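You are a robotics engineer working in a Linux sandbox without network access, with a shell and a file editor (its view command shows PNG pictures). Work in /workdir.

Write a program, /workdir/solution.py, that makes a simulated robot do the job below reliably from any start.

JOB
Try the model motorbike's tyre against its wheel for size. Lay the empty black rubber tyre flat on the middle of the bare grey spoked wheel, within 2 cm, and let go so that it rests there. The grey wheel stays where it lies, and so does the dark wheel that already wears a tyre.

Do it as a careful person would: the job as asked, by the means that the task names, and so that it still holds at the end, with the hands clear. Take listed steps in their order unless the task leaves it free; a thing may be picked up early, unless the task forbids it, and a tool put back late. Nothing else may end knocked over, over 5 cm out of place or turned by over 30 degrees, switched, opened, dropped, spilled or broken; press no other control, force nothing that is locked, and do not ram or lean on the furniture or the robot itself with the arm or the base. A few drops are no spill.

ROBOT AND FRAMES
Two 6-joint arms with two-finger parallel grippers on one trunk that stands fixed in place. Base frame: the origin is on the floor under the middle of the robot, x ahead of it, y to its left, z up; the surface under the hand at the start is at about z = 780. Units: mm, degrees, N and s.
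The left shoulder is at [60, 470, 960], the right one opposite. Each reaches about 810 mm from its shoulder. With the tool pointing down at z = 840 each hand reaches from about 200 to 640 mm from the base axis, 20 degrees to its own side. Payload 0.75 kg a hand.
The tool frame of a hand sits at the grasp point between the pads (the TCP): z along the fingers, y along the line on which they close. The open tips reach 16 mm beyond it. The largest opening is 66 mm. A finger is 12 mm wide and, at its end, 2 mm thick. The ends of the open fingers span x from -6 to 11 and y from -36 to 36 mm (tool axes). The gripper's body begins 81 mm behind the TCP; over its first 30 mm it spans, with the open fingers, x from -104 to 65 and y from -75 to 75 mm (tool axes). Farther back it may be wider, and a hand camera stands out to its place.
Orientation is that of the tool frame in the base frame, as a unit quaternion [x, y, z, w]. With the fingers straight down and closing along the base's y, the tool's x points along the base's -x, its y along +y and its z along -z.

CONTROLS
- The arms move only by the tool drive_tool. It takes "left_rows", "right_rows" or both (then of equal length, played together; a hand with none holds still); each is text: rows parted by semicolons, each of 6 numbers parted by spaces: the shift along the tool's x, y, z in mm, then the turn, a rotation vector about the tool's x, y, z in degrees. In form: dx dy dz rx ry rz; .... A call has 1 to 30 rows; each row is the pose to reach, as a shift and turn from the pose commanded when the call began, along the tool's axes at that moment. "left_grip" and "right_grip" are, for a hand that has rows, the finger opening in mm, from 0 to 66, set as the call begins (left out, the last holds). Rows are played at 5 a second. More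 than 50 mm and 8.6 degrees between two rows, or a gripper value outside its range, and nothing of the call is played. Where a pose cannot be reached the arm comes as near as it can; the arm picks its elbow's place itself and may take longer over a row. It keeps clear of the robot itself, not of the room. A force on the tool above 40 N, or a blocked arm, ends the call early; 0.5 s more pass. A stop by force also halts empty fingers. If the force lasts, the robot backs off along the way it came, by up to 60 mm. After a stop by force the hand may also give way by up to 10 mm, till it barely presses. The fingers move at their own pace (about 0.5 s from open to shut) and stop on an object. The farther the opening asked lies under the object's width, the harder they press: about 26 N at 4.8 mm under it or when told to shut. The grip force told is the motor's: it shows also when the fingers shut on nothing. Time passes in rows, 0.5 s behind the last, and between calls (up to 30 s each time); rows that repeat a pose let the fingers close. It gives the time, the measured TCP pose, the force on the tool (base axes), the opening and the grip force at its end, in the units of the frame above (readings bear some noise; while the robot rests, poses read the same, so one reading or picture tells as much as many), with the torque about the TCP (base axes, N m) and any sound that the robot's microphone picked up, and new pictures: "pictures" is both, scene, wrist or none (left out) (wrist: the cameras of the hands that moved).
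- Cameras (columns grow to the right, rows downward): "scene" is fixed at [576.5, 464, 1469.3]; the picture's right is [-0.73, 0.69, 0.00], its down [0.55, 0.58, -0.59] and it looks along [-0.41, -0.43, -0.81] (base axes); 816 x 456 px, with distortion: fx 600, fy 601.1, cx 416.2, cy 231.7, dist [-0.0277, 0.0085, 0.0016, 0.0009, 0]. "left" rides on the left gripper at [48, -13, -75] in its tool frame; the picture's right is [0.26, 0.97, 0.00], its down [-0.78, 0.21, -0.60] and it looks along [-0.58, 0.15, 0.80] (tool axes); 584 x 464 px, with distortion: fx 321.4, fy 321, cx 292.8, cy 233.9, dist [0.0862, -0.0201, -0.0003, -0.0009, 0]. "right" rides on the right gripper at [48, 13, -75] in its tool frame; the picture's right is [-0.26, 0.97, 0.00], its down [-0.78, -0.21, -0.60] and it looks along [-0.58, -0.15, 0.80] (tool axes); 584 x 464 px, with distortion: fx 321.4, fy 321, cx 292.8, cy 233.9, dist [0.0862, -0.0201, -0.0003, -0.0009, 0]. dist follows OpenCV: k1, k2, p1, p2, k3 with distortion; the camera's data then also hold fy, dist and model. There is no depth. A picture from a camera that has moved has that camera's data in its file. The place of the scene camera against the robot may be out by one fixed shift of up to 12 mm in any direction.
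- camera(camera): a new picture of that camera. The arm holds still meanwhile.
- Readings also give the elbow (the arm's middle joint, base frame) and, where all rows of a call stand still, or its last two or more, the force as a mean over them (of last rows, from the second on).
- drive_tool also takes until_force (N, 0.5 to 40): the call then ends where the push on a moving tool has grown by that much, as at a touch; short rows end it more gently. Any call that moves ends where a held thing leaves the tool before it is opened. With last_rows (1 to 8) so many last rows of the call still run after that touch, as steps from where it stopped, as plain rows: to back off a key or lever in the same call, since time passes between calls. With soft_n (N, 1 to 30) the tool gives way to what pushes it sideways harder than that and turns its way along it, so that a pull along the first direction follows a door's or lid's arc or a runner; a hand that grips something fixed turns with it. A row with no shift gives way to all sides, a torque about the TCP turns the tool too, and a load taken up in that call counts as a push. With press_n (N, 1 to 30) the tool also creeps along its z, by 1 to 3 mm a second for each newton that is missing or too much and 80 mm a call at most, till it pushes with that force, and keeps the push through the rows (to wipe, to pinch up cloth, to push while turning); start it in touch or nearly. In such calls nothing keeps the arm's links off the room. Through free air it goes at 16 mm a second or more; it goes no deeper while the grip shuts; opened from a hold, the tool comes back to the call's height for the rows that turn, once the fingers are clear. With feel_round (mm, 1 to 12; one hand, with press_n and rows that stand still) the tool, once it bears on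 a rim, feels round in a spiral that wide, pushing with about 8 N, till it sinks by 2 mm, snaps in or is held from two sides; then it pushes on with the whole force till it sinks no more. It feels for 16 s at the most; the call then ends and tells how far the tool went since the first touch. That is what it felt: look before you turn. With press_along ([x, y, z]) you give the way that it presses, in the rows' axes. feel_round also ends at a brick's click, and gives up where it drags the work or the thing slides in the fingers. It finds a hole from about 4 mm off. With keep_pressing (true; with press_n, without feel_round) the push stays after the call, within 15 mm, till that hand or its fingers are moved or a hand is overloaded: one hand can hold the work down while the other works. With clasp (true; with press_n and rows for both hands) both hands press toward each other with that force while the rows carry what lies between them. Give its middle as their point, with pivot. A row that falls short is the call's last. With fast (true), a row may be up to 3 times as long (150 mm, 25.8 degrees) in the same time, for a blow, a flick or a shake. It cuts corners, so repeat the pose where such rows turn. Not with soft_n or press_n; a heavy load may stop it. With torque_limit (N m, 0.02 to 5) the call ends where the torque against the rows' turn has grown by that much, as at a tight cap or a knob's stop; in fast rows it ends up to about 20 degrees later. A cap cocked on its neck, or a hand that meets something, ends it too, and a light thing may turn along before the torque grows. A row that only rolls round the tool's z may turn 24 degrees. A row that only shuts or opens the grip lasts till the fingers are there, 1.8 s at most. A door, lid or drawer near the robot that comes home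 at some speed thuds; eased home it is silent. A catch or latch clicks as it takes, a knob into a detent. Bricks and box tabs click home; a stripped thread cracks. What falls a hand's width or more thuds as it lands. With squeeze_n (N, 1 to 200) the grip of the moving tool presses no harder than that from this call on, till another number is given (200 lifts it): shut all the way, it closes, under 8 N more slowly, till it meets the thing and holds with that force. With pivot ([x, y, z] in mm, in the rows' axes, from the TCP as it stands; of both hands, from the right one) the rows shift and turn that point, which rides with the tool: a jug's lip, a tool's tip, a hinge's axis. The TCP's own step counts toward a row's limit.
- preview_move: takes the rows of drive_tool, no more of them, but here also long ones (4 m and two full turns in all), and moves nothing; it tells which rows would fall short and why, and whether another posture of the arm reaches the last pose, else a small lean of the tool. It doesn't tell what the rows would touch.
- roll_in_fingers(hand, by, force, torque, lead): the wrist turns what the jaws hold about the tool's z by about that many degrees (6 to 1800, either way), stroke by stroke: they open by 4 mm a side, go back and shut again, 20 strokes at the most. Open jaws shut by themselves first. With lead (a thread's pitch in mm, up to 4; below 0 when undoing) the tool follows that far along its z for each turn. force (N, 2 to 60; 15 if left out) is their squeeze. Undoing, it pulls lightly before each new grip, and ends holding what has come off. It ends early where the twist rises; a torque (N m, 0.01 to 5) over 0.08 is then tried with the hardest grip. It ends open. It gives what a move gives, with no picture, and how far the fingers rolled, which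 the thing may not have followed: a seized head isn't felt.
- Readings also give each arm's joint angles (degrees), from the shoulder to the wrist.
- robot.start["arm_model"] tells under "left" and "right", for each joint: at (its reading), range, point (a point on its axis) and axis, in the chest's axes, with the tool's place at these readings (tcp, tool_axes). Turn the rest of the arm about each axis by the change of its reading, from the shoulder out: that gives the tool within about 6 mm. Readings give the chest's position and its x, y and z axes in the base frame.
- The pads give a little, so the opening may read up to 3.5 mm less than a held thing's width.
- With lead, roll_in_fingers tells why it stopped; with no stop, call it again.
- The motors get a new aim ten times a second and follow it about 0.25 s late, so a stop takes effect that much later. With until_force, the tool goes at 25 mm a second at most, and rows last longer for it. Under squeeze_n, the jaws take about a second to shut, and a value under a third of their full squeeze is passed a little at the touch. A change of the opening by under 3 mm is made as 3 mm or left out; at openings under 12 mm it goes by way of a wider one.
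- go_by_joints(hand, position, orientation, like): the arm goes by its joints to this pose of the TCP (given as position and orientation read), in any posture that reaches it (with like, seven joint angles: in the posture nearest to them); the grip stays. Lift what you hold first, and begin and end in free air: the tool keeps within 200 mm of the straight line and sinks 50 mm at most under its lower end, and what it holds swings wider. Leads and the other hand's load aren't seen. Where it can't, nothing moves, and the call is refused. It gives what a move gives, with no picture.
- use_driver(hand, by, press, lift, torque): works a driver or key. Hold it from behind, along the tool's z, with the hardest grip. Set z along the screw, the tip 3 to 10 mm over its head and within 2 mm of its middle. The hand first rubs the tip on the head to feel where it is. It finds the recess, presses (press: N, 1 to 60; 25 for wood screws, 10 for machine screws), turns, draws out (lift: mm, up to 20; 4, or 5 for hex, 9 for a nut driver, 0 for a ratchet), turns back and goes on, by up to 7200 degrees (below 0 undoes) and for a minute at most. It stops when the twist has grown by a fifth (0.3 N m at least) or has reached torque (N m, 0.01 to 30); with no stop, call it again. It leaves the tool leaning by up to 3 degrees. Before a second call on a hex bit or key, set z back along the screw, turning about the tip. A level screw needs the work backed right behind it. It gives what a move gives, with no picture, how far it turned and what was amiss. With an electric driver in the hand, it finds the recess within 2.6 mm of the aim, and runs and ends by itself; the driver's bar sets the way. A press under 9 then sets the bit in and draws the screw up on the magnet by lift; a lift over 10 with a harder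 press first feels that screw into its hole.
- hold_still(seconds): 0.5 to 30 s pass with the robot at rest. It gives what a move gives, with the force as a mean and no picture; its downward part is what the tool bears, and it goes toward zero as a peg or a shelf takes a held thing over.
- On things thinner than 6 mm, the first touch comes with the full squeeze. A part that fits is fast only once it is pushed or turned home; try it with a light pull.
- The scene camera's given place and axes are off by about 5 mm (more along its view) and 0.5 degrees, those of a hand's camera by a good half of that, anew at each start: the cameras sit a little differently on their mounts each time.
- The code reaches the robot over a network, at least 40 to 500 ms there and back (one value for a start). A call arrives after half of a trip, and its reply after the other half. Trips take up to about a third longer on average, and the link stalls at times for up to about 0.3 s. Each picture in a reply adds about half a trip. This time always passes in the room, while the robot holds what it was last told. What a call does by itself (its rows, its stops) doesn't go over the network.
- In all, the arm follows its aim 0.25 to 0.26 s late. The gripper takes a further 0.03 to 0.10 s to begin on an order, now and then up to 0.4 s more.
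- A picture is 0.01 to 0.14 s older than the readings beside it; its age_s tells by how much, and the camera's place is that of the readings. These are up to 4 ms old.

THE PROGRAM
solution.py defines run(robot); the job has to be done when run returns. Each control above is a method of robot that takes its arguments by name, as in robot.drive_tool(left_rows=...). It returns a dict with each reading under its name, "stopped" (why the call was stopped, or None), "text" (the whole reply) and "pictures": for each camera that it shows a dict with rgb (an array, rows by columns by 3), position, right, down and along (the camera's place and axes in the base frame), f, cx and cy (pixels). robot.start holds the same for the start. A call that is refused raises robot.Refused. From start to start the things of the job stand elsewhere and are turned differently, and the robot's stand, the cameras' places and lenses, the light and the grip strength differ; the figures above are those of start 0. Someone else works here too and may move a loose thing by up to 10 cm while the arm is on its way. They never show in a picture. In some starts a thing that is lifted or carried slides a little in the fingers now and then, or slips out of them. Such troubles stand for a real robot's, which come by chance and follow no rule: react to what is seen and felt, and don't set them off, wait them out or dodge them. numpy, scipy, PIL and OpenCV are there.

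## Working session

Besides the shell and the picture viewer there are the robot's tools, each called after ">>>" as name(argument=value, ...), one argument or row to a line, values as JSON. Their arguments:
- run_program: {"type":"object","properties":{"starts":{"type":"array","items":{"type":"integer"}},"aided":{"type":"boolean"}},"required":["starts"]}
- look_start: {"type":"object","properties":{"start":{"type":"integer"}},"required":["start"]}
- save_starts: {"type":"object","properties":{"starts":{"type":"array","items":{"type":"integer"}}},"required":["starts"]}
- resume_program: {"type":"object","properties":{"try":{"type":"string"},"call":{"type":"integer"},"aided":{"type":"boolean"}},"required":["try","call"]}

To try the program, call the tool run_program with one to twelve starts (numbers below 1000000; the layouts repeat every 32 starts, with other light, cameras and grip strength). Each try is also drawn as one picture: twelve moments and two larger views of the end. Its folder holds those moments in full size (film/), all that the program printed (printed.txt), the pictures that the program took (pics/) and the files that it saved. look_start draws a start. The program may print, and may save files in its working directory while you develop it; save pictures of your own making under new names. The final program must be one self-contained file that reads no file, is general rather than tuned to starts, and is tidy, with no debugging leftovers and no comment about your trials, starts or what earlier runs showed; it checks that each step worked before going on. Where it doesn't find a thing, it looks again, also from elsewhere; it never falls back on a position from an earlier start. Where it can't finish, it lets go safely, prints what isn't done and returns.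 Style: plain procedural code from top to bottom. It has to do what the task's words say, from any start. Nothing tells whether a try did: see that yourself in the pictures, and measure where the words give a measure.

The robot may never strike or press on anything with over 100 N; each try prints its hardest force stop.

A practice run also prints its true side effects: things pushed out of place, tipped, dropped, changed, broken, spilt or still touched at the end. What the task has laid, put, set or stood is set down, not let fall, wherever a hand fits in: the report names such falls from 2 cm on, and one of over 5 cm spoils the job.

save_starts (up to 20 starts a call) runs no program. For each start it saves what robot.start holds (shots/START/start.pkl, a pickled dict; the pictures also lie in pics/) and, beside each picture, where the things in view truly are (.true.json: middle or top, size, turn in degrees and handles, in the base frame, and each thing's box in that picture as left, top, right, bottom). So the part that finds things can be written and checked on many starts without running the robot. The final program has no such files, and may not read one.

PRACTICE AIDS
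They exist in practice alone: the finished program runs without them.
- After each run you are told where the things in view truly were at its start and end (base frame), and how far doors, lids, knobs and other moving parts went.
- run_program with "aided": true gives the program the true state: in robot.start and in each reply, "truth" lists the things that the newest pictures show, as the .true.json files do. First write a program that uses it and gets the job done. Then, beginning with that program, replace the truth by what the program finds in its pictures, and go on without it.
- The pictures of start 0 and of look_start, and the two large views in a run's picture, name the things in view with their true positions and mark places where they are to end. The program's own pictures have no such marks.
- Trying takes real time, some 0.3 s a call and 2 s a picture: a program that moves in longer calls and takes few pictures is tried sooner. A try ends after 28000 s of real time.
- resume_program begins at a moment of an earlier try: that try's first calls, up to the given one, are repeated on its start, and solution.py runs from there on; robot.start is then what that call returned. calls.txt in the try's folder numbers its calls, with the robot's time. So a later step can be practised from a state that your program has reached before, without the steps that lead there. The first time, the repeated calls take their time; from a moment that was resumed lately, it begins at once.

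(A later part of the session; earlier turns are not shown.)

>>> run_program(
  starts=[0,1],
  aided=true,
)

```text
start 0: the program ran to its end; ended at 100 s after 63 calls; force stops 0; side effects: none; picture: runs/003_start0/film.png
truly, at the start (base frame, mm): black rubber tyre middle [440.0, 250.0, 787.0]; grey spoked wheel middle [438.0, 141.0, 787.0], turned -16.0 degrees; grey model engine middle [404.0, -42.0, 793.0], turned -90.0 degrees; timer dial middle [575.0, -185.0, 828.0], turned to 0.0 degrees (shut 0.0, open 355.0); kitchen timer middle [575.0, -185.0, 797.0], turned -90.0 degrees; black computer mouse middle [630.0, -69.0, 801.0], turned -87.0 degrees; left mouse button middle [653.0, -50.0, 810.0], turned to -0.0 degrees (shut 0.0, open 2.0); right mouse button middle [656.0, -85.0, 810.0], turned to -0.0 degrees (shut 0.0, open 2.0); scroll wheel middle [662.0, -68.0, 802.0], turned to 0.0 degrees (shut 0.0, open 360.0); steel tweezers middle [654.0, 112.0, 788.0], turned 43.0 degrees; tweezer leg middle [652.0, 102.0, 788.0], turned to -0.0 degrees (shut 0.0, open 6.0)
truly, at the end (base frame, mm): black rubber tyre middle [440.0, 250.0, 787.0]; grey spoked wheel middle [438.0, 141.0, 787.0], turned -16.0 degrees; grey model engine middle [404.0, -42.0, 793.0], turned -90.0 degrees; steel tweezers middle [654.0, 112.0, 788.0], turned 43.0 degrees; tweezer leg middle [652.0, 102.0, 788.0], turned to -0.0 degrees (shut 0.0, open 6.0); instruction sheet middle [657.0, 175.0, 783.0], its own corners [[502.0, 268.0, 780.0], [517.0, 61.0, 780.0], [811.0, 82.0, 783.0], [797.0, 289.0, 784.0]], 100% lying open; black computer mouse middle [630.0, -69.0, 801.0], turned -87.0 degrees; left mouse button middle [653.0, -50.0,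 810.0], turned to -0.0 degrees (shut 0.0, open 2.0); scroll wheel middle [662.0, -68.0, 802.0], turned to 0.0 degrees (shut 0.0, open 360.0); right mouse button middle [656.0, -85.0, 810.0], turned to -0.0 degrees (shut 0.0, open 2.0); timer dial middle [575.0, -185.0, 828.0], turned to 0.0 degrees (shut 0.0, open 355.0); kitchen timer middle [575.0, -185.0, 797.0], turned -90.0 degrees; curved black tubing middle [761.0, 121.0, 784.0]; blue sprue nippers middle [759.0, -31.0, 787.0], turned -90.0 degrees; grey engine plate middle [788.0, 136.0, 785.0], turned -90.0 degrees; nipper handle middle [759.0, -69.0, 787.0], turned to -0.0 degrees (shut 0.0, open 18.0)
truly, parts that move: timer dial turns from 0 (shut) to 355 (open) degrees: 0 at the start, 0 to 0 on the way, 0 at the end; left mouse button turns from 0 (shut) to 2 (open) degrees: -0 at the start, -0 to -0 on the way, -0 at the end; right mouse button turns from 0 (shut) to 2 (open) degrees: -0 at the start, -0 to -0 on the way, -0 at the end; scroll wheel turns from 0 (shut) to 360 (open) degrees: 0 at the start, 0 to 0 on the way, 0 at the end; tweezer leg turns from 0 (shut) to 6 (open) degrees: -0 at the start, -0 to -0 on the way, -0 at the end; nipper handle turns from 0 (shut) to 18 (open) degrees: -0 at the start, -0 to -0 on the way, -0 at the end
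w': -16.0, 'tilt': 0, 'foot_top_z': [780.0, 795.0]}, {'name': 'grey model engine', 'centre': [404.0, -42.0, 793.0], 'size': [54.0, 40.0, 26.0], 'yaw': -90.0, 'tilt': 0, 'foot_top_z': [780.0, 806.0]}, {'name': 'steel tweezers', 'centre': [654.0, 112.0, 788.0], 'size': [105.0, 7.0, 9.0], 'yaw': 43.0, 'tilt': 1, 'foot_top_z': [782.0, 793.0]}, {'name': 'tweezer leg', 'centre': [652.0, 102.0, 788.0], 'moves': 'turns', 'axis': [-0.01, -0.01, 1.0], 'pivot': [628.0, 83.0, 787.0], 'now': -0.0, 'shut_open': [0.0, 6.0]}, {'name': 'instruction sheet', 'centre': [657.0, 175.0, 783.0], 'corners': [[811.0, 82.0, 783.0], [797.0, 289.0, 784.0], [502.0, 268.0, 780.0], [517.0, 61.0, 780.0]], 'top_z': 784.0, 'own_corners': [[502.0, 268.0, 780.0], [517.0, 61.0, 780.0], [811.0, 82.0, 783.0], [797.0, 289.0, 784.0]], 'lies_open': 1.0}, {'name': 'black computer mouse', 'centre': [630.0, -69.0, 801.0], 'size': [66.0, 112.0, 36.0], 'yaw': -87.0, 'tilt': 0, 'foot_top_z': [783.0, 819.0]}, {'name': 'left mouse button', 'centre': [653.0, -50.0, 810.0], 'moves': 'turns', 'axis': [-0.05, 1.0, 0.0], 'pivot': [636.0, -69.0, 816.0], 'now': -0.0, 'shut_open': [0.0, 2.0]}, {'name': 'scroll wheel', 'centre': [662.0, -68.0, 802.0], 'moves': 'turns', 'axis': [0.05, -1.0, 0.0], 'pivot': [662.0, -68.0, 802.0], 'now': 0.0, 'shut_open': [0.0, 360.0]}, {'name': 'right mouse button', 'centre': [656.0, -85.0, 810.0], 'moves': 'turns', 'axis': [-0.05, 1.0, 0.0], 'pivot': [636.0, -69.0, 816.0], 'now': -0.0, 'shut_open': [0.0, 2.0]}, {'name': 'timer dial', 'centre': [575.0, -185.0, 828.0], 'moves': 'turns', 'axis': [0.0, 0.0, -1.0], 'pivot': [575.0, -185.0, 819.0], 'now': 0.0, 'shut_open': [0.0, 355.0]}, {'name': 'kitchen timer', 'centre': [575.0, -185.0, 797.0], 'size': [62.0, 62.0, 34.0], 'yaw': -90.0, 'tilt': 0, 'foot_top_z':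 [780.0, 814.0]}, {'name': 'curved black tubing', 'centre': [761.0, 121.0, 784.0], 'corners': [[776.0, 122.0, 784.0], [782.0, 130.0, 784.0], [740.0, 129.0, 785.0], [746.0, 121.0, 784.0]], 'top_z': 785.0}, {'name': 'blue sprue nippers', 'centre': [759.0, -31.0, 787.0], 'size': [18.0, 121.0, 7.0], 'yaw': -90.0, 'tilt': 0, 'foot_top_z': [783.0, 791.0]}, {'name': 'grey engine plate', 'centre': [788.0, 136.0, 785.0], 'size': [23.0, 25.0, 4.0], 'yaw': -90.0, 'tilt': 1, 'foot_top_z': [783.0, 787.0]}, {'name': 'nipper handle', 'centre': [759.0, -69.0, 787.0], 'moves': 'turns', 'axis': [0.0, 0.0, -1.0], 'pivot': [803.0, -34.0, 787.0], 'now': -0.0, 'shut_open': [0.0, 18.0]}], 'pictures': {}}

start 1: the program ran to its end; ended at 114 s after 63 calls; force stops 0; side effects: none; picture: runs/003_start1/film.png
truly, at the start (base frame, mm): black rubber tyre middle [440.0, 300.0, 787.0]; grey spoked wheel middle [364.0, 80.0, 787.0], turned -103.0 degrees; grey model engine middle [438.0, -31.0, 793.0], turned -90.0 degrees; timer dial middle [575.0, -135.0, 828.0], turned to 0.0 degrees (shut 0.0, open 355.0); kitchen timer middle [575.0, -135.0, 797.0], turned -90.0 degrees; black computer mouse middle [630.0, -19.0, 801.0], turned -87.0 degrees; left mouse button middle [653.0, 0.0, 810.0], turned to -0.0 degrees (shut 0.0, open 2.0); right mouse button middle [656.0, -35.0, 810.0], turned to -0.0 degrees (shut 0.0, open 2.0); wooden display base middle [610.0, 640.0, 789.0], turned -90.0 degrees; scroll wheel middle [662.0, -17.0, 802.0], turned to 0.0 degrees (shut 0.0, open 360.0); narrow sprue middle [698.0, 457.0, 787.0], turned -90.0 degrees; steel parts dish middle [595.0, -255.0, 801.0], turned -90.0 degrees; steel tweezers middle [654.0, 162.0,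 788.0], turned 43.0 degrees; tweezer leg middle [652.0, 152.0, 788.0], turned to -0.0 degrees (shut 0.0, open 6.0)
truly, at the end (base frame, mm): black rubber tyre middle [440.0, 300.0, 787.0]; grey spoked wheel middle [364.0, 80.0, 787.0], turned -103.0 degrees; grey model engine middle [438.0, -31.0, 793.0], turned -90.0 degrees; steel tweezers middle [654.0, 162.0, 788.0], turned 43.0 degrees; tweezer leg middle [652.0, 152.0, 788.0], turned to -0.0 degrees (shut 0.0, open 6.0); black computer mouse middle [630.0, -19.0, 801.0], turned -87.0 degrees; left mouse button middle [653.0, 0.0, 810.0], turned to -0.0 degrees (shut 0.0, open 2.0); instruction sheet middle [657.0, 225.0, 783.0], its own corners [[502.0, 318.0, 780.0], [517.0, 111.0, 780.0], [811.0, 132.0, 783.0], [796.0, 339.0, 784.0]], 100% lying open; scroll wheel middle [662.0, -17.0, 802.0], turned to 0.0 degrees (shut 0.0, open 360.0); right mouse button middle [656.0, -35.0, 810.0], turned to -0.0 degrees (shut 0.0, open 2.0); timer dial middle [575.0, -135.0, 828.0], turned to 0.0 degrees (shut 0.0, open 355.0); kitchen timer middle [575.0, -135.0, 797.0], turned -90.0 degrees; blue sprue nippers middle [759.0, 19.0, 787.0], turned -90.0 degrees; curved black tubing middle [761.0, 171.0, 784.0]; nipper handle middle [759.0, -19.0, 787.0], turned to -0.0 degrees (shut 0.0, open 18.0); grey engine plate middle [788.0, 186.0, 785.0], turned -90.0 degrees
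truly, parts that move: timer dial turns from 0 (shut) to 355 (open) degrees: 0 at the start, 0 to 0 on the way, 0 at the end; left mouse button turns from 0 (shut) to 2 (open) degrees: -0 at the start, -0 to -0 on the way, -0 at the end; right mouse button turns from 0 (shut) to 2 (open) degrees: -0 at the start, -0 to -0 on the way, -0 at the end; scroll wheel turns from 0 (shut) to 360 (open) degrees: 0 at the start, 0 to 0 on the way, 0 at the end; tweezer leg turns from 0 (shut) to 6 (open) degrees: -0 at the start, -0 to -0 on the way, -0 at the end; nipper handle turns from 0 (shut) to 18 (open) degrees: -0 at the start, -0 to -0 on the way, -0 at the end
: -103.0, 'tilt': 0, 'foot_top_z': [780.0, 795.0]}, {'name': 'grey model engine', 'centre': [438.0, -31.0, 793.0], 'size': [54.0, 40.0, 26.0], 'yaw': -90.0, 'tilt': 0, 'foot_top_z': [780.0, 806.0]}, {'name': 'steel tweezers', 'centre': [654.0, 162.0, 788.0], 'size': [105.0, 7.0, 9.0], 'yaw': 43.0, 'tilt': 1, 'foot_top_z': [782.0, 793.0]}, {'name': 'tweezer leg', 'centre': [652.0, 152.0, 788.0], 'moves': 'turns', 'axis': [-0.01, -0.01, 1.0], 'pivot': [628.0, 134.0, 787.0], 'now': -0.0, 'shut_open': [0.0, 6.0]}, {'name': 'black computer mouse', 'centre': [630.0, -19.0, 801.0], 'size': [66.0, 112.0, 36.0], 'yaw': -87.0, 'tilt': 0, 'foot_top_z': [783.0, 819.0]}, {'name': 'left mouse button', 'centre': [653.0, 0.0, 810.0], 'moves': 'turns', 'axis': [-0.05, 1.0, 0.0], 'pivot': [636.0, -19.0, 816.0], 'now': -0.0, 'shut_open': [0.0, 2.0]}, {'name': 'instruction sheet', 'centre': [657.0, 225.0, 783.0], 'corners': [[811.0, 132.0, 783.0], [796.0, 339.0, 784.0], [502.0, 318.0, 780.0], [517.0, 111.0, 780.0]], 'top_z': 784.0, 'own_corners': [[502.0, 318.0, 780.0], [517.0, 111.0, 780.0], [811.0, 132.0, 783.0], [796.0, 339.0, 784.0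]], 'lies_open': 1.0}, {'name': 'scroll wheel', 'centre': [662.0, -17.0, 802.0], 'moves': 'turns', 'axis': [0.05, -1.0, 0.0], 'pivot': [662.0, -17.0, 802.0], 'now': 0.0, 'shut_open': [0.0, 360.0]}, {'name': 'right mouse button', 'centre': [656.0, -35.0, 810.0], 'moves': 'turns', 'axis': [-0.05, 1.0, 0.0], 'pivot': [636.0, -19.0, 816.0], 'now': -0.0, 'shut_open': [0.0, 2.0]}, {'name': 'timer dial', 'centre': [575.0, -135.0, 828.0], 'moves': 'turns', 'axis': [0.0, 0.0, -1.0], 'pivot': [575.0, -135.0, 819.0], 'now': 0.0, 'shut_open': [0.0, 355.0]}, {'name': 'kitchen timer', 'centre': [575.0, -135.0, 797.0], 'size': [62.0, 62.0, 34.0], 'yaw': -90.0, 'tilt': 0, 'foot_top_z': [780.0, 814.0]}, {'name': 'blue sprue nippers', 'centre': [759.0, 19.0, 787.0], 'size': [18.0, 121.0, 7.0], 'yaw': -90.0, 'tilt': 0, 'foot_top_z': [783.0, 791.0]}, {'name': 'curved black tubing', 'centre': [761.0, 171.0, 784.0], 'corners': [[776.0, 172.0, 784.0], [782.0, 180.0, 784.0], [740.0, 179.0, 785.0], [746.0, 171.0, 784.0]], 'top_z': 785.0}, {'name': 'nipper handle', 'centre': [759.0, -19.0, 787.0], 'moves': 'turns', 'axis': [0.0, 0.0, -1.0], 'pivot': [803.0, 17.0, 787.0], 'now': -0.0, 'shut_open': [0.0, 18.0]}, {'name': 'grey engine plate', 'centre': [788.0, 186.0, 785.0], 'size': [23.0, 25.0, 4.0], 'yaw': -90.0, 'tilt': 1, 'foot_top_z': [783.0, 787.0]}], 'pictures': {}}
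```

```bash
cd /workdir/dev; cut -c1-420 ../runs/003_start0/printed.txt | head -6; cat > a5.py <<'E'
import pickle,numpy as np
from scipy.spatial.transform import Rotation as Rot
np.set_printoptions(linewidth=200,suppress=True,precision=2)
def fk(m,q):
    R=Rot.identity(); t=np.zeros(3); P=[];A=[]
    for at,pt,ax,qq in zip(m['at'],m['point'],m['axis'],q):
        pt=np.array(pt);ax=np.array(ax)
        P.append(R.apply(pt)+t);A.append(R.apply(ax))
        r=Rot.from_rotvec(ax*np.radians(qq-at)); t=t+R.apply(pt-r.apply(pt)); R=R*r
    p=R.apply(m['tcp'])+t
    J=np.array([np.r_[np.cross(a,p-o)*np.pi/180,a] for o,a in zip(P,A)]).T
    return p,J
for s in (0,1):
    L=pickle.load(open(f'../runs/003_start{s}/log.pkl','rb')); m=L[0][2]['arm_model']['left']; q0=None
    E=[];D=[]
    for cp,cq,r in L:
        q=np.array(r['left_joint angles']); p,J=fk(m,q)
        e=np.r_[cp-r['left_position'],(Rot.from_quat(cq)*Rot.from_quat(r['left_orientation']).inv()).as_rotvec(degrees=True)]
        eq=np.linalg.pinv(J)@e
        if q0 is not None:
            E.append(eq);D.append(q-q0)
            if s==0 and len(E)<22: print(np.delete(q-q0,2),np.delete(eq,2),e[:3],np.round(p+[0,0,960]-r['left_position'],1))
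        q0=q
    E=np.array(E);D=np.array(D)
    for j in (0,1,3,4,5,6):
        a=E[D[:,j]>.25,j];b=E[D[:,j]<-.25,j];c=E[abs(D[:,j])<=.25,j]
        print(j,len(a),len(b),np.array([a.mean(),a.std(),b.mean(),b.std(),abs(c).max()]))
E
python3 a5.py
```

```text
0 604.400529450463 {'stopped': None, 'text': 'every row is in reach', 'every row is in reach': '', 'truth': [{'name': 'black rubber tyre', 'centre': [440.0, 250.0, 787.0], 'corners': [[467.0, 234.0, 787.0], [456.0, 277.0, 787.0], [413.0, 265.0, 787.0], [425.0, 223.0, 787.0]], 'top_z': 793.0}, {'name': 'grey spoked wheel', 'centre': [438.0, 141.0, 787.0], 'size': [56.0, 56.0, 15.0], 'yaw': -16.0, 'tilt': 0, 'foot_top_
-30 628.0127387243033 {'stopped': None, 'text': 'left hand would fall short: row 1 (row 1: joint 2 at its end (1 is at the shoulder); short by 4.0 mm and 0.0 degrees; no clear posture reaches the last pose from here; it does with the tool turned by [-8.0, -12.0, 1.0] degrees about the base axes)', 'left hand would fall short': 'row 1 (row 1: joint 2 at its end (1 is at the shoulder); short by 4.0 mm and 0.0 degrees; 
-60 652.1502894272148 {'stopped': None, 'text': 'left hand would fall short: row 1 (row 1: joint 2 at its end (1 is at the shoulder); short by 32.0 mm and 0.0 degrees; no clear posture reaches the last pose from here; it does with the tool turned by [-17.0, -25.0, 1.0] degrees about the base axes)', 'left hand would fall short': 'row 1 (row 1: joint 2 at its end (1 is at the shoulder); short by 32.0 mm and 0.0 degree
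-90 676.7569726275452 {'stopped': None, 'text': 'left hand would fall short: row 1 (row 1: joint 2 at its end (1 is at the shoulder); short by 60.0 mm and 0.0 degrees; no clear posture reaches the last pose from here; it does with the tool turned by [-17.0, -25.0, 1.0] degrees about the base axes)', 'left hand would fall short': 'row 1 (row 1: joint 2 at its end (1 is at the shoulder); short by 60.0 mm and 0.0 degree
-120 701.78344238091 {'stopped': None, 'text': 'left hand would fall short: row 1 (row 1: joint 2 at its end (1 is at the shoulder); short by 89.0 mm and 0.0 degrees; no clear posture reaches the last pose from here)', 'left hand would fall short': 'row 1 (row 1: joint 2 at its end (1 is at the shoulder); short by 89.0 mm and 0.0 degrees; no clear posture reaches the last pose from here)', 'truth': [{'name': 'black r
-150 727.1863585079137 {'stopped': None, 'text': 'left hand would fall short: row 1 (row 1: joint 2 at its end (1 is at the shoulder); short by 118.0 mm and 0.0 degrees; no clear posture reaches the last pose from here)', 'left hand would fall short': 'row 1 (row 1: joint 2 at its end (1 is at the shoulder); short by 118.0 mm and 0.0 degrees; no clear posture reaches the last pose from here)', 'truth': [{'name': 'bla
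[  6.4  41.7 -18.3  -4.4 -22.8   8.1] [ 0.19  0.3  -0.57  0.02 -0.28  0.37] [ 2.59 -3.38  0.21] [-0.2  0.  -0.5]
[-1.4  2.2 -8.3  8.9  4.7 -4.8] [-0.02  0.43 -0.69  0.14  0.28  0.13] [ 1.89 -1.44 -0.12] [ 0.  -0.1 -0.1]
[ 1.9 -3.5 10.8 -5.9 -8.6  3.6] [ 0.06 -1.67  0.44  0.05 -0.08  0.16] [ 0.29 -0.88 10.66] [ 0.  -0.6  0.3]
[ 2.1 -0.1 -4.7  2.6  6.7  5.3] [ 0.08 -1.3  -0.23  0.33 -0.1   0.12] [ 2.17 -3.38 11.02] [-0.1  0.2  0.3]
[-4.4  1.6 -2.6 -0.9 -2.2 -3.7] [ 0.    0.21 -0.32 -0.14 -0.44 -0.07] [ 2.88 -1.16 -0.04] [-0.1  0.2 -0.5]
[ 0.   0.  -0.2  0.   0.   0. ] [ 0.02  0.2  -0.28 -0.11 -0.22 -0.18] [ 1.88 -0.86 -0.24] [-0.1 -0.   0.3]
[ 5.1  2.3 -4.5 -1.6  7.2  5.3] [ 0.14  0.37 -0.79 -0.03  0.43  0.04] [ 1.4  -2.21  0.77] [0.5 0.1 0. ]
[-2.3 -4.5 11.6  4.9 -8.8 -5. ] [-0.21 -1.56  0.21  0.52  0.09 -0.72] [ 1.08 -0.67 10.77] [ 0.2  0.1 -0.2]
[  0.8   2.5 -10.4  -3.7   7.9   1.8] [ 0.09  0.09 -0.43  0.15  0.08 -0.13] [ 1.05 -2.1   1.39] [0.1 0.2 0.1]
[ 0.1 -3.7  9.9 -3.5 -5.7  1.8] [ 0.11 -1.8   0.63 -0.1  -0.35  0.38] [-0.   -0.62 10.56] [-0.3 -0.4 -0.3]
[  2.5   4.1 -10.8   2.8  10.2  -1. ] [ 0.12  0.16 -0.38  0.29  0.05 -0.32] [ 0.27 -2.52  0.46] [-0.1  0.   0.1]
[ 0.1  0.1 -0.2  0.   0.   0. ] [ 0.05  0.04 -0.13  0.19 -0.01 -0.24] [-0.03 -1.22  0.26] [-0.1  0.1  0. ]
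[-0.1  1.   0.   0.6 -2.  -2.1] [-0.13  0.22  0.01  0.26 -0.2  -0.14] [ 0.4  -0.05 -1.81] [0.1 0.8 0.1]
[-1.  -4.2  8.1 -4.9 -5.7  2.5] [-0.06 -1.86  0.68 -0.11 -0.47  0.28] [ 0.76  0.37 10.95] [-0.1  0.2  0.1]
[-2.  -1.3  0.9  5.   0.2 -3.9] [-0.03 -1.76  0.59  0.03 -0.06  0.18] [-0.55  0.55 10.48] [ 0.1  0.4 -0.3]
[ 0.1 -0.1 -1.2  0.   1.3  0. ] [ 0.17 -0.99 -0.2   0.14 -0.11  0.34] [ 1.43 -3.    8.39] [-0.1  0.1  0. ]
[ 0.7  0.   0.1  0.  -0.1  0.6] [ 0.29 -1.46  0.63  0.02 -0.41  0.51] [-1.5  -1.65  8.04] [-0.2 -0.   0.2]
[ 0.  -0.1  0.1  0.  -0.1  0. ] [ 0.21 -1.41  0.54  0.12 -0.44  0.39] [-0.9  -1.75  8.04] [ 0.3 -0.1  0.5]
[-0.2  0.  -0.2  0.   0.5  0. ] [-0.15 -1.15 -0.38  0.15  0.06 -0.1 ] [ 3.21 -1.36 10.37] [0.3 0.3 0. ]
[ 19.1  17.2 -24.7   2.3   3.8 -14.1] [ 2.7   3.72 -5.84  0.8   1.47 -2.87] [-10.69 -31.24  -4.46] [0.1 0.1 0.5]
[ 0.   0.1 -0.1  0.   0.   0. ] [ 5.09  5.16 -9.82 -1.32  7.91 -2.07] [-25.81 -36.77   1.51] [0.1 0.1 0.1]
0 21 14 [3.82 2.71 3.68 2.83 6.36]
1 19 14 [3.42 2.51 0.94 2.01 5.54]
3 22 21 [-5.82  3.5  -6.29  4.77 10.25]
4 16 17 [-0.76  1.04 -0.99  0.86  2.09]
5 21 23 [4.94 3.7  4.77 3.35 7.91]
6 20 19 [-0.02  0.62 -0.31  0.91  2.07]
0 21 15 [4.12 2.94 3.64 3.16 6.87]
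1 18 14 [3.59 2.75 1.27 2.24 6.96]
3 22 22 [-6.65  3.92 -6.56  5.31 10.78]
4 17 18 [-0.42  0.96 -0.68  0.76  1.49]
5 21 21 [4.94 3.74 4.54 3.49 8.03]
6 20 20 [-0.26  0.6  -0.75  0.83  2.42]
```

```bash
cd /workdir/dev; python3 - <<'E'
import pickle
for s in (0,1):
    L=pickle.load(open(f'../runs/003_start{s}/log.pkl','rb'))
    for i,(cp,cq,r) in enumerate(L):
        extra=[l for l in r['text'].split('\n') if not l.startswith(('left_','right_','chest','clock','left joints allow'))]
        if extra or r['stopped']: print(s,i,cp.round(),r['left_position'],r['stopped'],[e[:300] for e in extra])
E
sed -i 's/for cp,cq,r in L:/for cp,cq,r in L[:20]:/; s/if s==0 and len(E)<22/if s==1/' a5.py; python3 a5.py
```

```text
0 20 [365.  17. 858.] [375.5, 48.4, 862.3] None ['left hand out of reach, approached as far as the arm can: row 11 (row 11: the arm would meet the other arm; short by 8.0 mm and 1.0 degrees)', 'the left forearm leant on something, up to 6 N']
0 21 [350.  11. 864.] [375.7, 48.2, 862.3] None ['left hand out of reach, approached as far as the arm can: row 1 (row 1: the arm would meet the other arm; short by 8.0 mm and 2.0 degrees)', 'the left forearm leant on something, up to 6 N']
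0 22 [344.  47. 881.] [360.5, 80.4, 862.5] None ['the left forearm leant on something, up to 6 N']
0 23 [320.  15. 859.] [347.8, 54.4, 860.8] None ['left hand out of reach, approached as far as the arm can: row 3 (row 3: the arm would meet the other arm; short by 6.0 mm and 0.0 degrees)']
0 29 [324.  25. 857.] [358.8, 61.2, 848.3] None ['left hand out of reach, approached as far as the arm can: row 2 (row 2: the arm would meet the other arm; short by 7.0 mm and 1.0 degrees)']
1 20 [365.  17. 858.] [374.6, 51.7, 861.0] None ['left hand out of reach, approached as far as the arm can: row 11 (row 11: the arm would meet the other arm; short by 13.0 mm and 2.0 degrees)']
1 21 [350.  11. 864.] [374.7, 51.5, 861.1] None ['left hand out of reach, approached as far as the arm can: row 1 (row 1: the arm would meet the other arm; short by 9.0 mm and 2.0 degrees)']
1 23 [320.  15. 859.] [347.1, 58.9, 859.0] None ['left hand out of reach, approached as far as the arm can: row 3 (row 3: the arm would meet the other arm; short by 8.0 mm and 0.0 degrees)']
1 29 [324.  25. 857.] [356.6, 67.4, 845.7] None ['left hand out of reach, approached as far as the arm can: row 2 (row 2: the arm would meet the other arm; short by 5.0 mm and 0.0 degrees)']
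0 7 5 [ 0.14  0.07 -0.06  0.08  0.21]
1 7 5 [ 0.25  0.11 -1.73  0.11  1.46]
3 5 8 [ 0.51  0.17 -0.45  0.2   0.63]
4 6 7 [ 0.26  0.15 -0.02  0.1   0.19]
5 7 7 [ 0.1   0.18 -0.25  0.19  0.44]
6 8 6 [ 0.22  0.19 -0.16  0.3   0.39]
[ 24.1  38.9 -15.4  -4.5 -23.1  25.8] [ 0.39  0.44 -0.61 -0.13 -0.14  0.53] [ 1.69 -4.08 -0.59] [ 0.3  0.3 -0.2]
[-1.1  2.4 -8.6  8.4  5.1 -4.2] [-0.15  0.28 -0.29  0.65 -0.08 -0.23] [ 0.99 -1.54 -0.72] [0.1 0.2 0.2]
[ 1.7 -3.6 11.2 -5.7 -8.6  3.2] [ 0.13 -1.66  0.49  0.32 -0.41  0.2 ] [ 0.29 -2.48 10.36] [-0.3 -0.  -0. ]
[ 2.1  0.  -4.7  2.8  6.3  5.4] [ 0.21 -1.35 -0.23  0.44 -0.11  0.19] [ 1.57 -4.58 11.42] [-0.2  0.1 -0.1]
[-4.1  1.6 -2.9 -1.  -1.9 -3.6] [-0.14 -0.01 -0.01  0.13 -0.81 -0.23] [ 2.88 -0.76  0.26] [-0.1 -0.4  0.4]
[-0.1  0.1 -0.2 -0.1  0.   0. ] [-0.16  0.    0.03  0.16 -0.6  -0.37] [ 2.08 -0.26 -0.04] [0.5 0.6 0.3]
[ 5.1  2.  -4.2 -1.5  7.   5.3] [ 0.09  0.34 -0.61  0.24  0.23 -0.11] [ 0.9  -2.41  0.07] [-0.3 -0.   0.1]
[-2.4 -4.5 11.6  5.1 -8.7 -5.2] [-0.21 -1.6   0.31  0.56 -0.12 -0.74] [ 1.18 -0.87 10.67] [-0.1  0.2  0.4]
[  0.8   2.4 -10.2  -3.9   7.7   1.7] [ 0.12  0.33 -0.59  0.4   0.12 -0.08] [ 0.85 -3.2   0.19] [-0.5  0.2 -0.5]
[ 0.1 -3.7 10.  -3.6 -5.9  1.9] [ 0.08 -1.63  0.28  0.17 -0.06  0.43] [ 0.3  -1.52 10.76] [-0.1  0.   0. ]
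[  2.7   4.1 -11.    2.7  10.3  -0.9] [-0.01  0.29 -0.42  0.62  0.02 -0.45] [ 0.37 -2.72 -0.34] [-0.1 -0.3  0.3]
[ 0.   0.1 -0.1  0.   0.   0. ] [-0.03  0.13 -0.12  0.62 -0.13 -0.36] [-0.33 -2.02 -0.54] [-0.4  0.1 -0.2]
[-0.1  1.3 -0.2  0.8 -1.7 -2.1] [-0.21  0.13 -0.07  0.51 -0.49 -0.42] [ 1.5  -1.15 -0.81] [0.4 0.1 0.3]
[-1.  -4.2  8.  -5.  -5.7  2.8] [-0.2  -1.93  0.7   0.26 -0.57 -0.26] [ 0.86  0.17 11.25] [-0.   0.3  0.2]
[-1.9 -1.4  1.   4.8  0.  -3.7] [-0.22 -1.74  0.57  0.64 -0.04 -0.75] [-0.85  0.15 10.38] [-0.2  0.1 -0.5]
[ 0.  -0.1 -1.   0.1  1.2  0. ] [ 0.08 -1.07 -0.36  0.61 -0.02 -0.42] [ 1.63 -4.1   9.69] [-0.3 -0.1  0.4]
[0.7 0.  0.  0.  0.  0.6] [ 0.04 -1.46  0.56  0.67 -0.47 -0.25] [-1.1  -2.15  8.34] [-0.   0.3 -0. ]
[ 0.1 -0.1  0.2  0.  -0.1  0.1] [ 0.02 -1.46  0.46  0.59 -0.47 -0.24] [-0.4  -2.15  8.74] [-0.3  0.   0.2]
[-0.3  0.  -0.5  0.   0.5 -0.2] [-0.2  -1.15 -0.3   0.59 -0.01 -0.58] [ 2.51 -2.06 10.07] [ 0.4 -0.2  0.2]
0 7 6 [ 0.14  0.12 -0.19  0.03  0.21]
1 7 5 [ 0.26  0.14 -1.71  0.12  1.46]
3 5 9 [ 0.47  0.16 -0.38  0.19  0.56]
4 6 7 [0.57 0.08 0.2  0.16 0.67]
5 7 7 [ 0.02  0.11 -0.37  0.26  0.6 ]
6 8 6 [ 0.08  0.28 -0.47  0.21  0.58]
```

```bash
cd /workdir/dev; cat > vision.py <<'E'
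"""Lay the empty rubber tyre flat on the middle of the bare grey wheel."""
import cv2
import numpy as np
from scipy import ndimage
from scipy.optimize import least_squares
from scipy.spatial.transform import Rotation

# Lengths are in mm and angles in degrees.
UP = np.array([0.0, 0.0, 1.0])
LYING_Z = 787.0            # middle of a part that lies on the bench
TYRE_HALF = 6.5            # half the tyre's thickness
WALL_RADIUS = 26.3         # middle of the tyre's wall
# Outlines of the parts: radius and half height of the core, its rounding, outer (1) or inner (-1).
OUTLINES = {"tyre": [(24.7, 0.0, 6.5, 1), (22.5, 4.5, 1.0, -1)], "wheel": [(22.5, 0.0, 5.5, 1)]}
TIP = np.array([4.4, 0.0, 16.0])   # midway between the fingertips, tool axes
# Outline of a finger's end, seen from the hand camera: tool axes, y counted from the pad outward.
FINGER = np.array([[-7.8, 2.0, -4.0], [-0.5, 0.0, 16.0], [9.3, 0.0, 16.0], [9.3, 2.6, 16.0], [13.3, 11.1, -4.0]])


def turn_by(vector):
    """Rotation matrix of a rotation vector."""
    return Rotation.from_rotvec(np.asarray(vector, float), degrees=True).as_matrix()


def unit(vectors):
    return vectors / np.maximum(np.linalg.norm(vectors, axis=-1, keepdims=True), 1e-9)


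def make_view(picture):
    """A picture's camera data, with maps of what is dark and what is grey compared with the wood."""
    rgb = picture["rgb"].astype(np.float32)
    soft = cv2.GaussianBlur(rgb, (0, 0), 0.8)
    warmth = np.log((soft[..., 0] + 6) / (soft[..., 2] + 6))
    wood = (warmth > 0.3) & (soft[..., 0] > 50)
    if not wood.any():
        wood[:] = True
    wood_warmth, wood_red = np.median(warmth[wood]), np.median(soft[..., 0][wood])
    neutral = np.clip((wood_warmth - warmth - 0.2) / 0.2, 0, 1)
    dark = np.clip((0.58 - (2 * soft[..., 0] - soft[..., 2]) / wood_red) / 0.2 + 0.5, 0, 1)
    view = dict(picture, axes=np.array([picture["right"], picture["down"], picture["along"]]))
    view.update(dark=dark, grey=neutral * (1 - dark), neutral=neutral, light=soft.mean(2) / wood_red,
                red=(2 * rgb[..., 0] - rgb[..., 2]) / wood_red, warm=(rgb[..., 0] - rgb[..., 2]) / wood_red,
                free=np.ones_like(dark))
    return view


def project(view, points):
    """Pixels of points in the base frame; those far outside the lens's field go to -1000."""
    local = (points - view["position"]) @ view["axes"].T
    depth = np.maximum(local[..., 2], 1e-3)
    x, y = local[..., 0] / depth, local[..., 1] / depth
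    k1, k2, p1, p2, k3 = view.get("dist", np.zeros(5))
    r2 = x * x + y * y
    gain = 1 + r2 * (k1 + r2 * (k2 + r2 * k3))
    u = view["f"] * (x * gain + 2 * p1 * x * y + p2 * (r2 + 2 * x * x)) + view["cx"]
    v = view.get("fy", view["f"]) * (y * gain + p1 * (r2 + 2 * y * y) + 2 * p2 * x * y) + view["cy"]
    return np.where(r2[..., None] < 4, np.stack([u, v], -1), -1000.0)


def sample(image, pixels):
    """Values of a map at pixels; 0 outside the picture."""
    return ndimage.map_coordinates(image, [pixels[..., 1], pixels[..., 0]], order=1)


def find_edges(view, pixels, normals, span, rising, inside):
    """Along each normal, the strongest step up of one map that has the other map on its inner side."""
    steps = np.arange(-span - 4, span + 4.01, 0.5)
    line = pixels[:, None] + steps[None, :, None] * normals[:, None]
    slope = ndimage.gaussian_filter1d(sample(view[rising], line), 2, axis=1, order=1)
    free = ndimage.minimum_filter1d(sample(view["free"], line), 13, axis=1) > 0.5
    strength = slope * (np.roll(sample(view[inside], line), 6, axis=1) > 0.5) * free
    best = strength[:, 8:-8].argmax(1) + 8
    rows = np.arange(len(pixels))
    before, peak, after = (slope[rows, best + k] for k in (-1, 0, 1))
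    offset = steps[best] + 0.25 * np.clip((after - before) / np.maximum(2 * peak - before - after, 1e-6), -2, 2)
    found = (strength[rows, best] > 0.008) & (peak >= np.maximum(before, after))
    return pixels + offset[:, None] * normals, found


def fit_outline(view, outline, guess, spread, spans, rising, inside):
    """Fit outline(values) -> (pixels, normals) to the picture's edges; also tell which points agree."""
    values = np.array(guess, float)
    for span in spans:
        edges, found = find_edges(view, *outline(values), span, rising, inside)

        def misses(trial):
            pixels, normals = outline(trial)
            return ((edges - pixels) * normals).sum(1)

        def residuals(trial):
            scaled = misses(trial)[found] / max(0.6, span / 6)
            return np.r_[np.sign(scaled) * np.sqrt(np.log1p(scaled ** 2)), (trial - guess) / spread]

        values = least_squares(residuals, values, max_nfev=15).x
    return values, found & (np.abs(misses(values)) < 1.3)


def ring_outline(view, kind, centre, frame):
    """Pixels and outward normals of a part's silhouette; the frame's third column is its axis."""
    angles = np.linspace(0, 2 * np.pi, 72, endpoint=False)
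    radial = np.c_[np.cos(angles), np.sin(angles), 0 * angles] @ frame.T
    axis = frame[:, 2]
    pixels, normals = [], []
    for radius, half, rounding, side in OUTLINES[kind]:
        points = core = centre + radius * radial
        for _ in range(2):
            sight = view["position"] - points
            outward = side * unit((sight @ axis)[:, None] * radial - (sight * radial).sum(1)[:, None] * axis)
            points = core + half * np.tanh(20 * outward @ axis)[:, None] * axis + rounding * outward
        here = project(view, points)
        along = project(view, points + 0.1 * np.cross(axis, radial)) - here
        pixels.append(here)
        normals.append(side * unit(np.c_[-along[:, 1], along[:, 0]]))
    return np.vstack(pixels), np.vstack(normals)


def fit_ring(view, kind, centre, frame, spread):
    """Centre and frame of a part near a guess, and the share of its outline that the picture bears out."""
    def outline(values):
        return ring_outline(view, kind, values[:3], turn_by(frame[:, :2] @ values[3:]) @ frame)

    scale = view["f"] / np.linalg.norm(centre - view["position"])
    spans = [max(2.0, round(mm * scale)) for mm in (7, 5, 2.5, 1.2, 0.8)]
    maps = ("red", "dark") if kind == "tyre" else ("warm", "neutral")
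    values, agree = fit_outline(view, outline, np.r_[centre, 0, 0], np.array(spread), spans, *maps)
    return {"centre": values[:3], "frame": turn_by(frame[:, :2] @ values[3:]) @ frame, "support": agree.mean()}


def search(view, kind, spread):
    """The part that lies on the bench, wherever in the picture it is; None if it isn't seen."""
    grid = np.stack(np.meshgrid(np.arange(150.0, 700, 2), np.arange(-700.0, 700, 2), [LYING_Z], indexing="ij"), -1)[:, :, 0]
    pixels = project(view, grid)
    free = sample(view["free"], pixels)
    radius = 2 * np.hypot(*np.mgrid[-22:23, -22:23])

    def band(name, inner, outer):
        kernel = ((radius >= inner) & (radius <= outer)).astype(np.float32)
        kernel /= kernel.sum()
        total = cv2.filter2D(sample(view[name], pixels) * free, -1, kernel)
        return total / np.maximum(cv2.filter2D(free, -1, kernel), 0.6)

    if kind == "tyre":
        score = band("dark", 23, 29) - band("dark", 0, 12) - band("dark", 38, 44)
    else:
        spokes = band("light", 7, 14) / np.maximum(band("light", 20, 25), 0.01)
        score = band("grey", 20, 25) - band("grey", 35, 41) - np.clip(3 * (spokes - 0.85), 0, 1)
    peaks = np.argwhere((score == ndimage.maximum_filter(score, 21)) & (score > 0.4))
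    for peak in sorted(map(tuple, peaks), key=lambda at: -score[at])[:4]:
        ring = fit_ring(view, kind, grid[peak], np.eye(3), spread)
        ring["score"] = score[peak]
        if DEBUG: print('   cand',kind,grid[peak],round(float(score[peak]),2),round(ring['support'],2))
        if ring["support"] > 0.5:
            return ring
    return None
DEBUG=False
E
cat > t1.py <<'E'
import vision,pickle,json,time,numpy as np
from vision import *
np.set_printoptions(linewidth=200,suppress=True,precision=1)
for s in range(20):
    d=pickle.load(open(f'../shots/{s}/start.pkl','rb'))
    T={t['name']:t['centre'] for t in json.load(open(f'../shots/{s}/pics/000_scene.true.json'))['things']}
    t0=time.time(); v=make_view(d['pictures']['scene']); out=[]
    for kind,name in(('tyre','black rubber tyre'),('wheel','grey spoked wheel')):
        r=search(v,kind,[20,20,.3,1,1])
        out.append(f"{kind} {r['centre']-T[name]} sc {r['score']:.2f} sup {r['support']:.2f}" if r else kind+' NONE')
    print(s,*out,round(time.time()-t0,2))
E
python3 t1.py
```

```text
0 tyre [11.7 -4.5 -0.1] sc 0.99 sup 0.95 wheel [12.7 -4.8  0. ] sc 1.00 sup 1.00 0.28
1 tyre [2.6 8.3 0. ] sc 0.98 sup 0.99 wheel [1.3 5.6 0.1] sc 0.99 sup 1.00 0.28
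2 tyre [-7.3  2.1  0.1] sc 1.00 sup 0.97 wheel [-8.7  0.8  0.1] sc 0.98 sup 1.00 0.28
3 tyre [ 7.4 -0.3  0. ] sc 0.98 sup 0.89 wheel [ 6.7 -1.1  0. ] sc 0.89 sup 1.00 0.27
4 tyre [ 5.1 -0.4  0. ] sc 0.99 sup 1.00 wheel [ 5.8 -1.8  0. ] sc 1.00 sup 1.00 0.27
5 tyre [-4.3 -1.9  0.1] sc 1.00 sup 0.94 wheel [-5.7 -4.2  0.1] sc 0.98 sup 1.00 0.28
6 tyre [-0.9  1.3 -0.1] sc 0.99 sup 0.93 wheel [-1.7  3.5 -0. ] sc 0.98 sup 0.92 0.26
7 tyre [-4.4 -2.2  0.1] sc 1.00 sup 0.97 wheel [-6.5 -4.7  0.1] sc 0.96 sup 1.00 0.27
8 tyre [-9.4 -6.1 -0. ] sc 0.98 sup 0.97 wheel [-11.2  -8.9  -0. ] sc 0.97 sup 1.00 0.26
9 tyre [-6.3  4.4  0. ] sc 0.99 sup 0.90 wheel [-6.6  3.9  0. ] sc 1.00 sup 1.00 0.25
10 tyre [-5.2 -4.9  0.1] sc 1.00 sup 0.89 wheel [-6.7 -8.7  0.1] sc 0.98 sup 1.00 0.27
11 tyre [-1.  -0.6 -0.1] sc 0.99 sup 0.94 wheel [-1.3  0.6 -0. ] sc 0.99 sup 1.00 0.24
12 tyre [-6.2  7.2  0. ] sc 0.99 sup 0.89 wheel [-5.6  5.1  0. ] sc 0.95 sup 0.97 0.28
13 tyre [-6.6 -1.4 -0. ] sc 0.99 sup 0.90 wheel [-8.4 -1.1  0.1] sc 0.91 sup 0.90 0.26
14 tyre [-1.7 -0.3 -0. ] sc 0.95 sup 0.91 wheel [-2.3 -1.2  0. ] sc 1.00 sup 1.00 0.25
15 tyre [-2.8 -0.8 -0. ] sc 0.97 sup 0.99 wheel [-3.2 -1.3  0.1] sc 1.00 sup 1.00 0.24
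16 tyre [-4.4  4.5 -0. ] sc 0.91 sup 0.86 wheel [-5.3  4.1  0. ] sc 1.00 sup 1.00 0.26
17 tyre [-1.5 -6.1  0. ] sc 0.97 sup 0.90 wheel [-5. -8.  0.] sc 0.98 sup 1.00 0.29
18 tyre [ 9.3 -0.6  0. ] sc 0.98 sup 0.90 wheel [ 9.3 -1.9  0. ] sc 0.99 sup 0.89 0.28
19 tyre [0.8 2.7 0. ] sc 1.00 sup 0.97 wheel [0.  0.9 0. ] sc 0.98 sup 1.00 0.26
```

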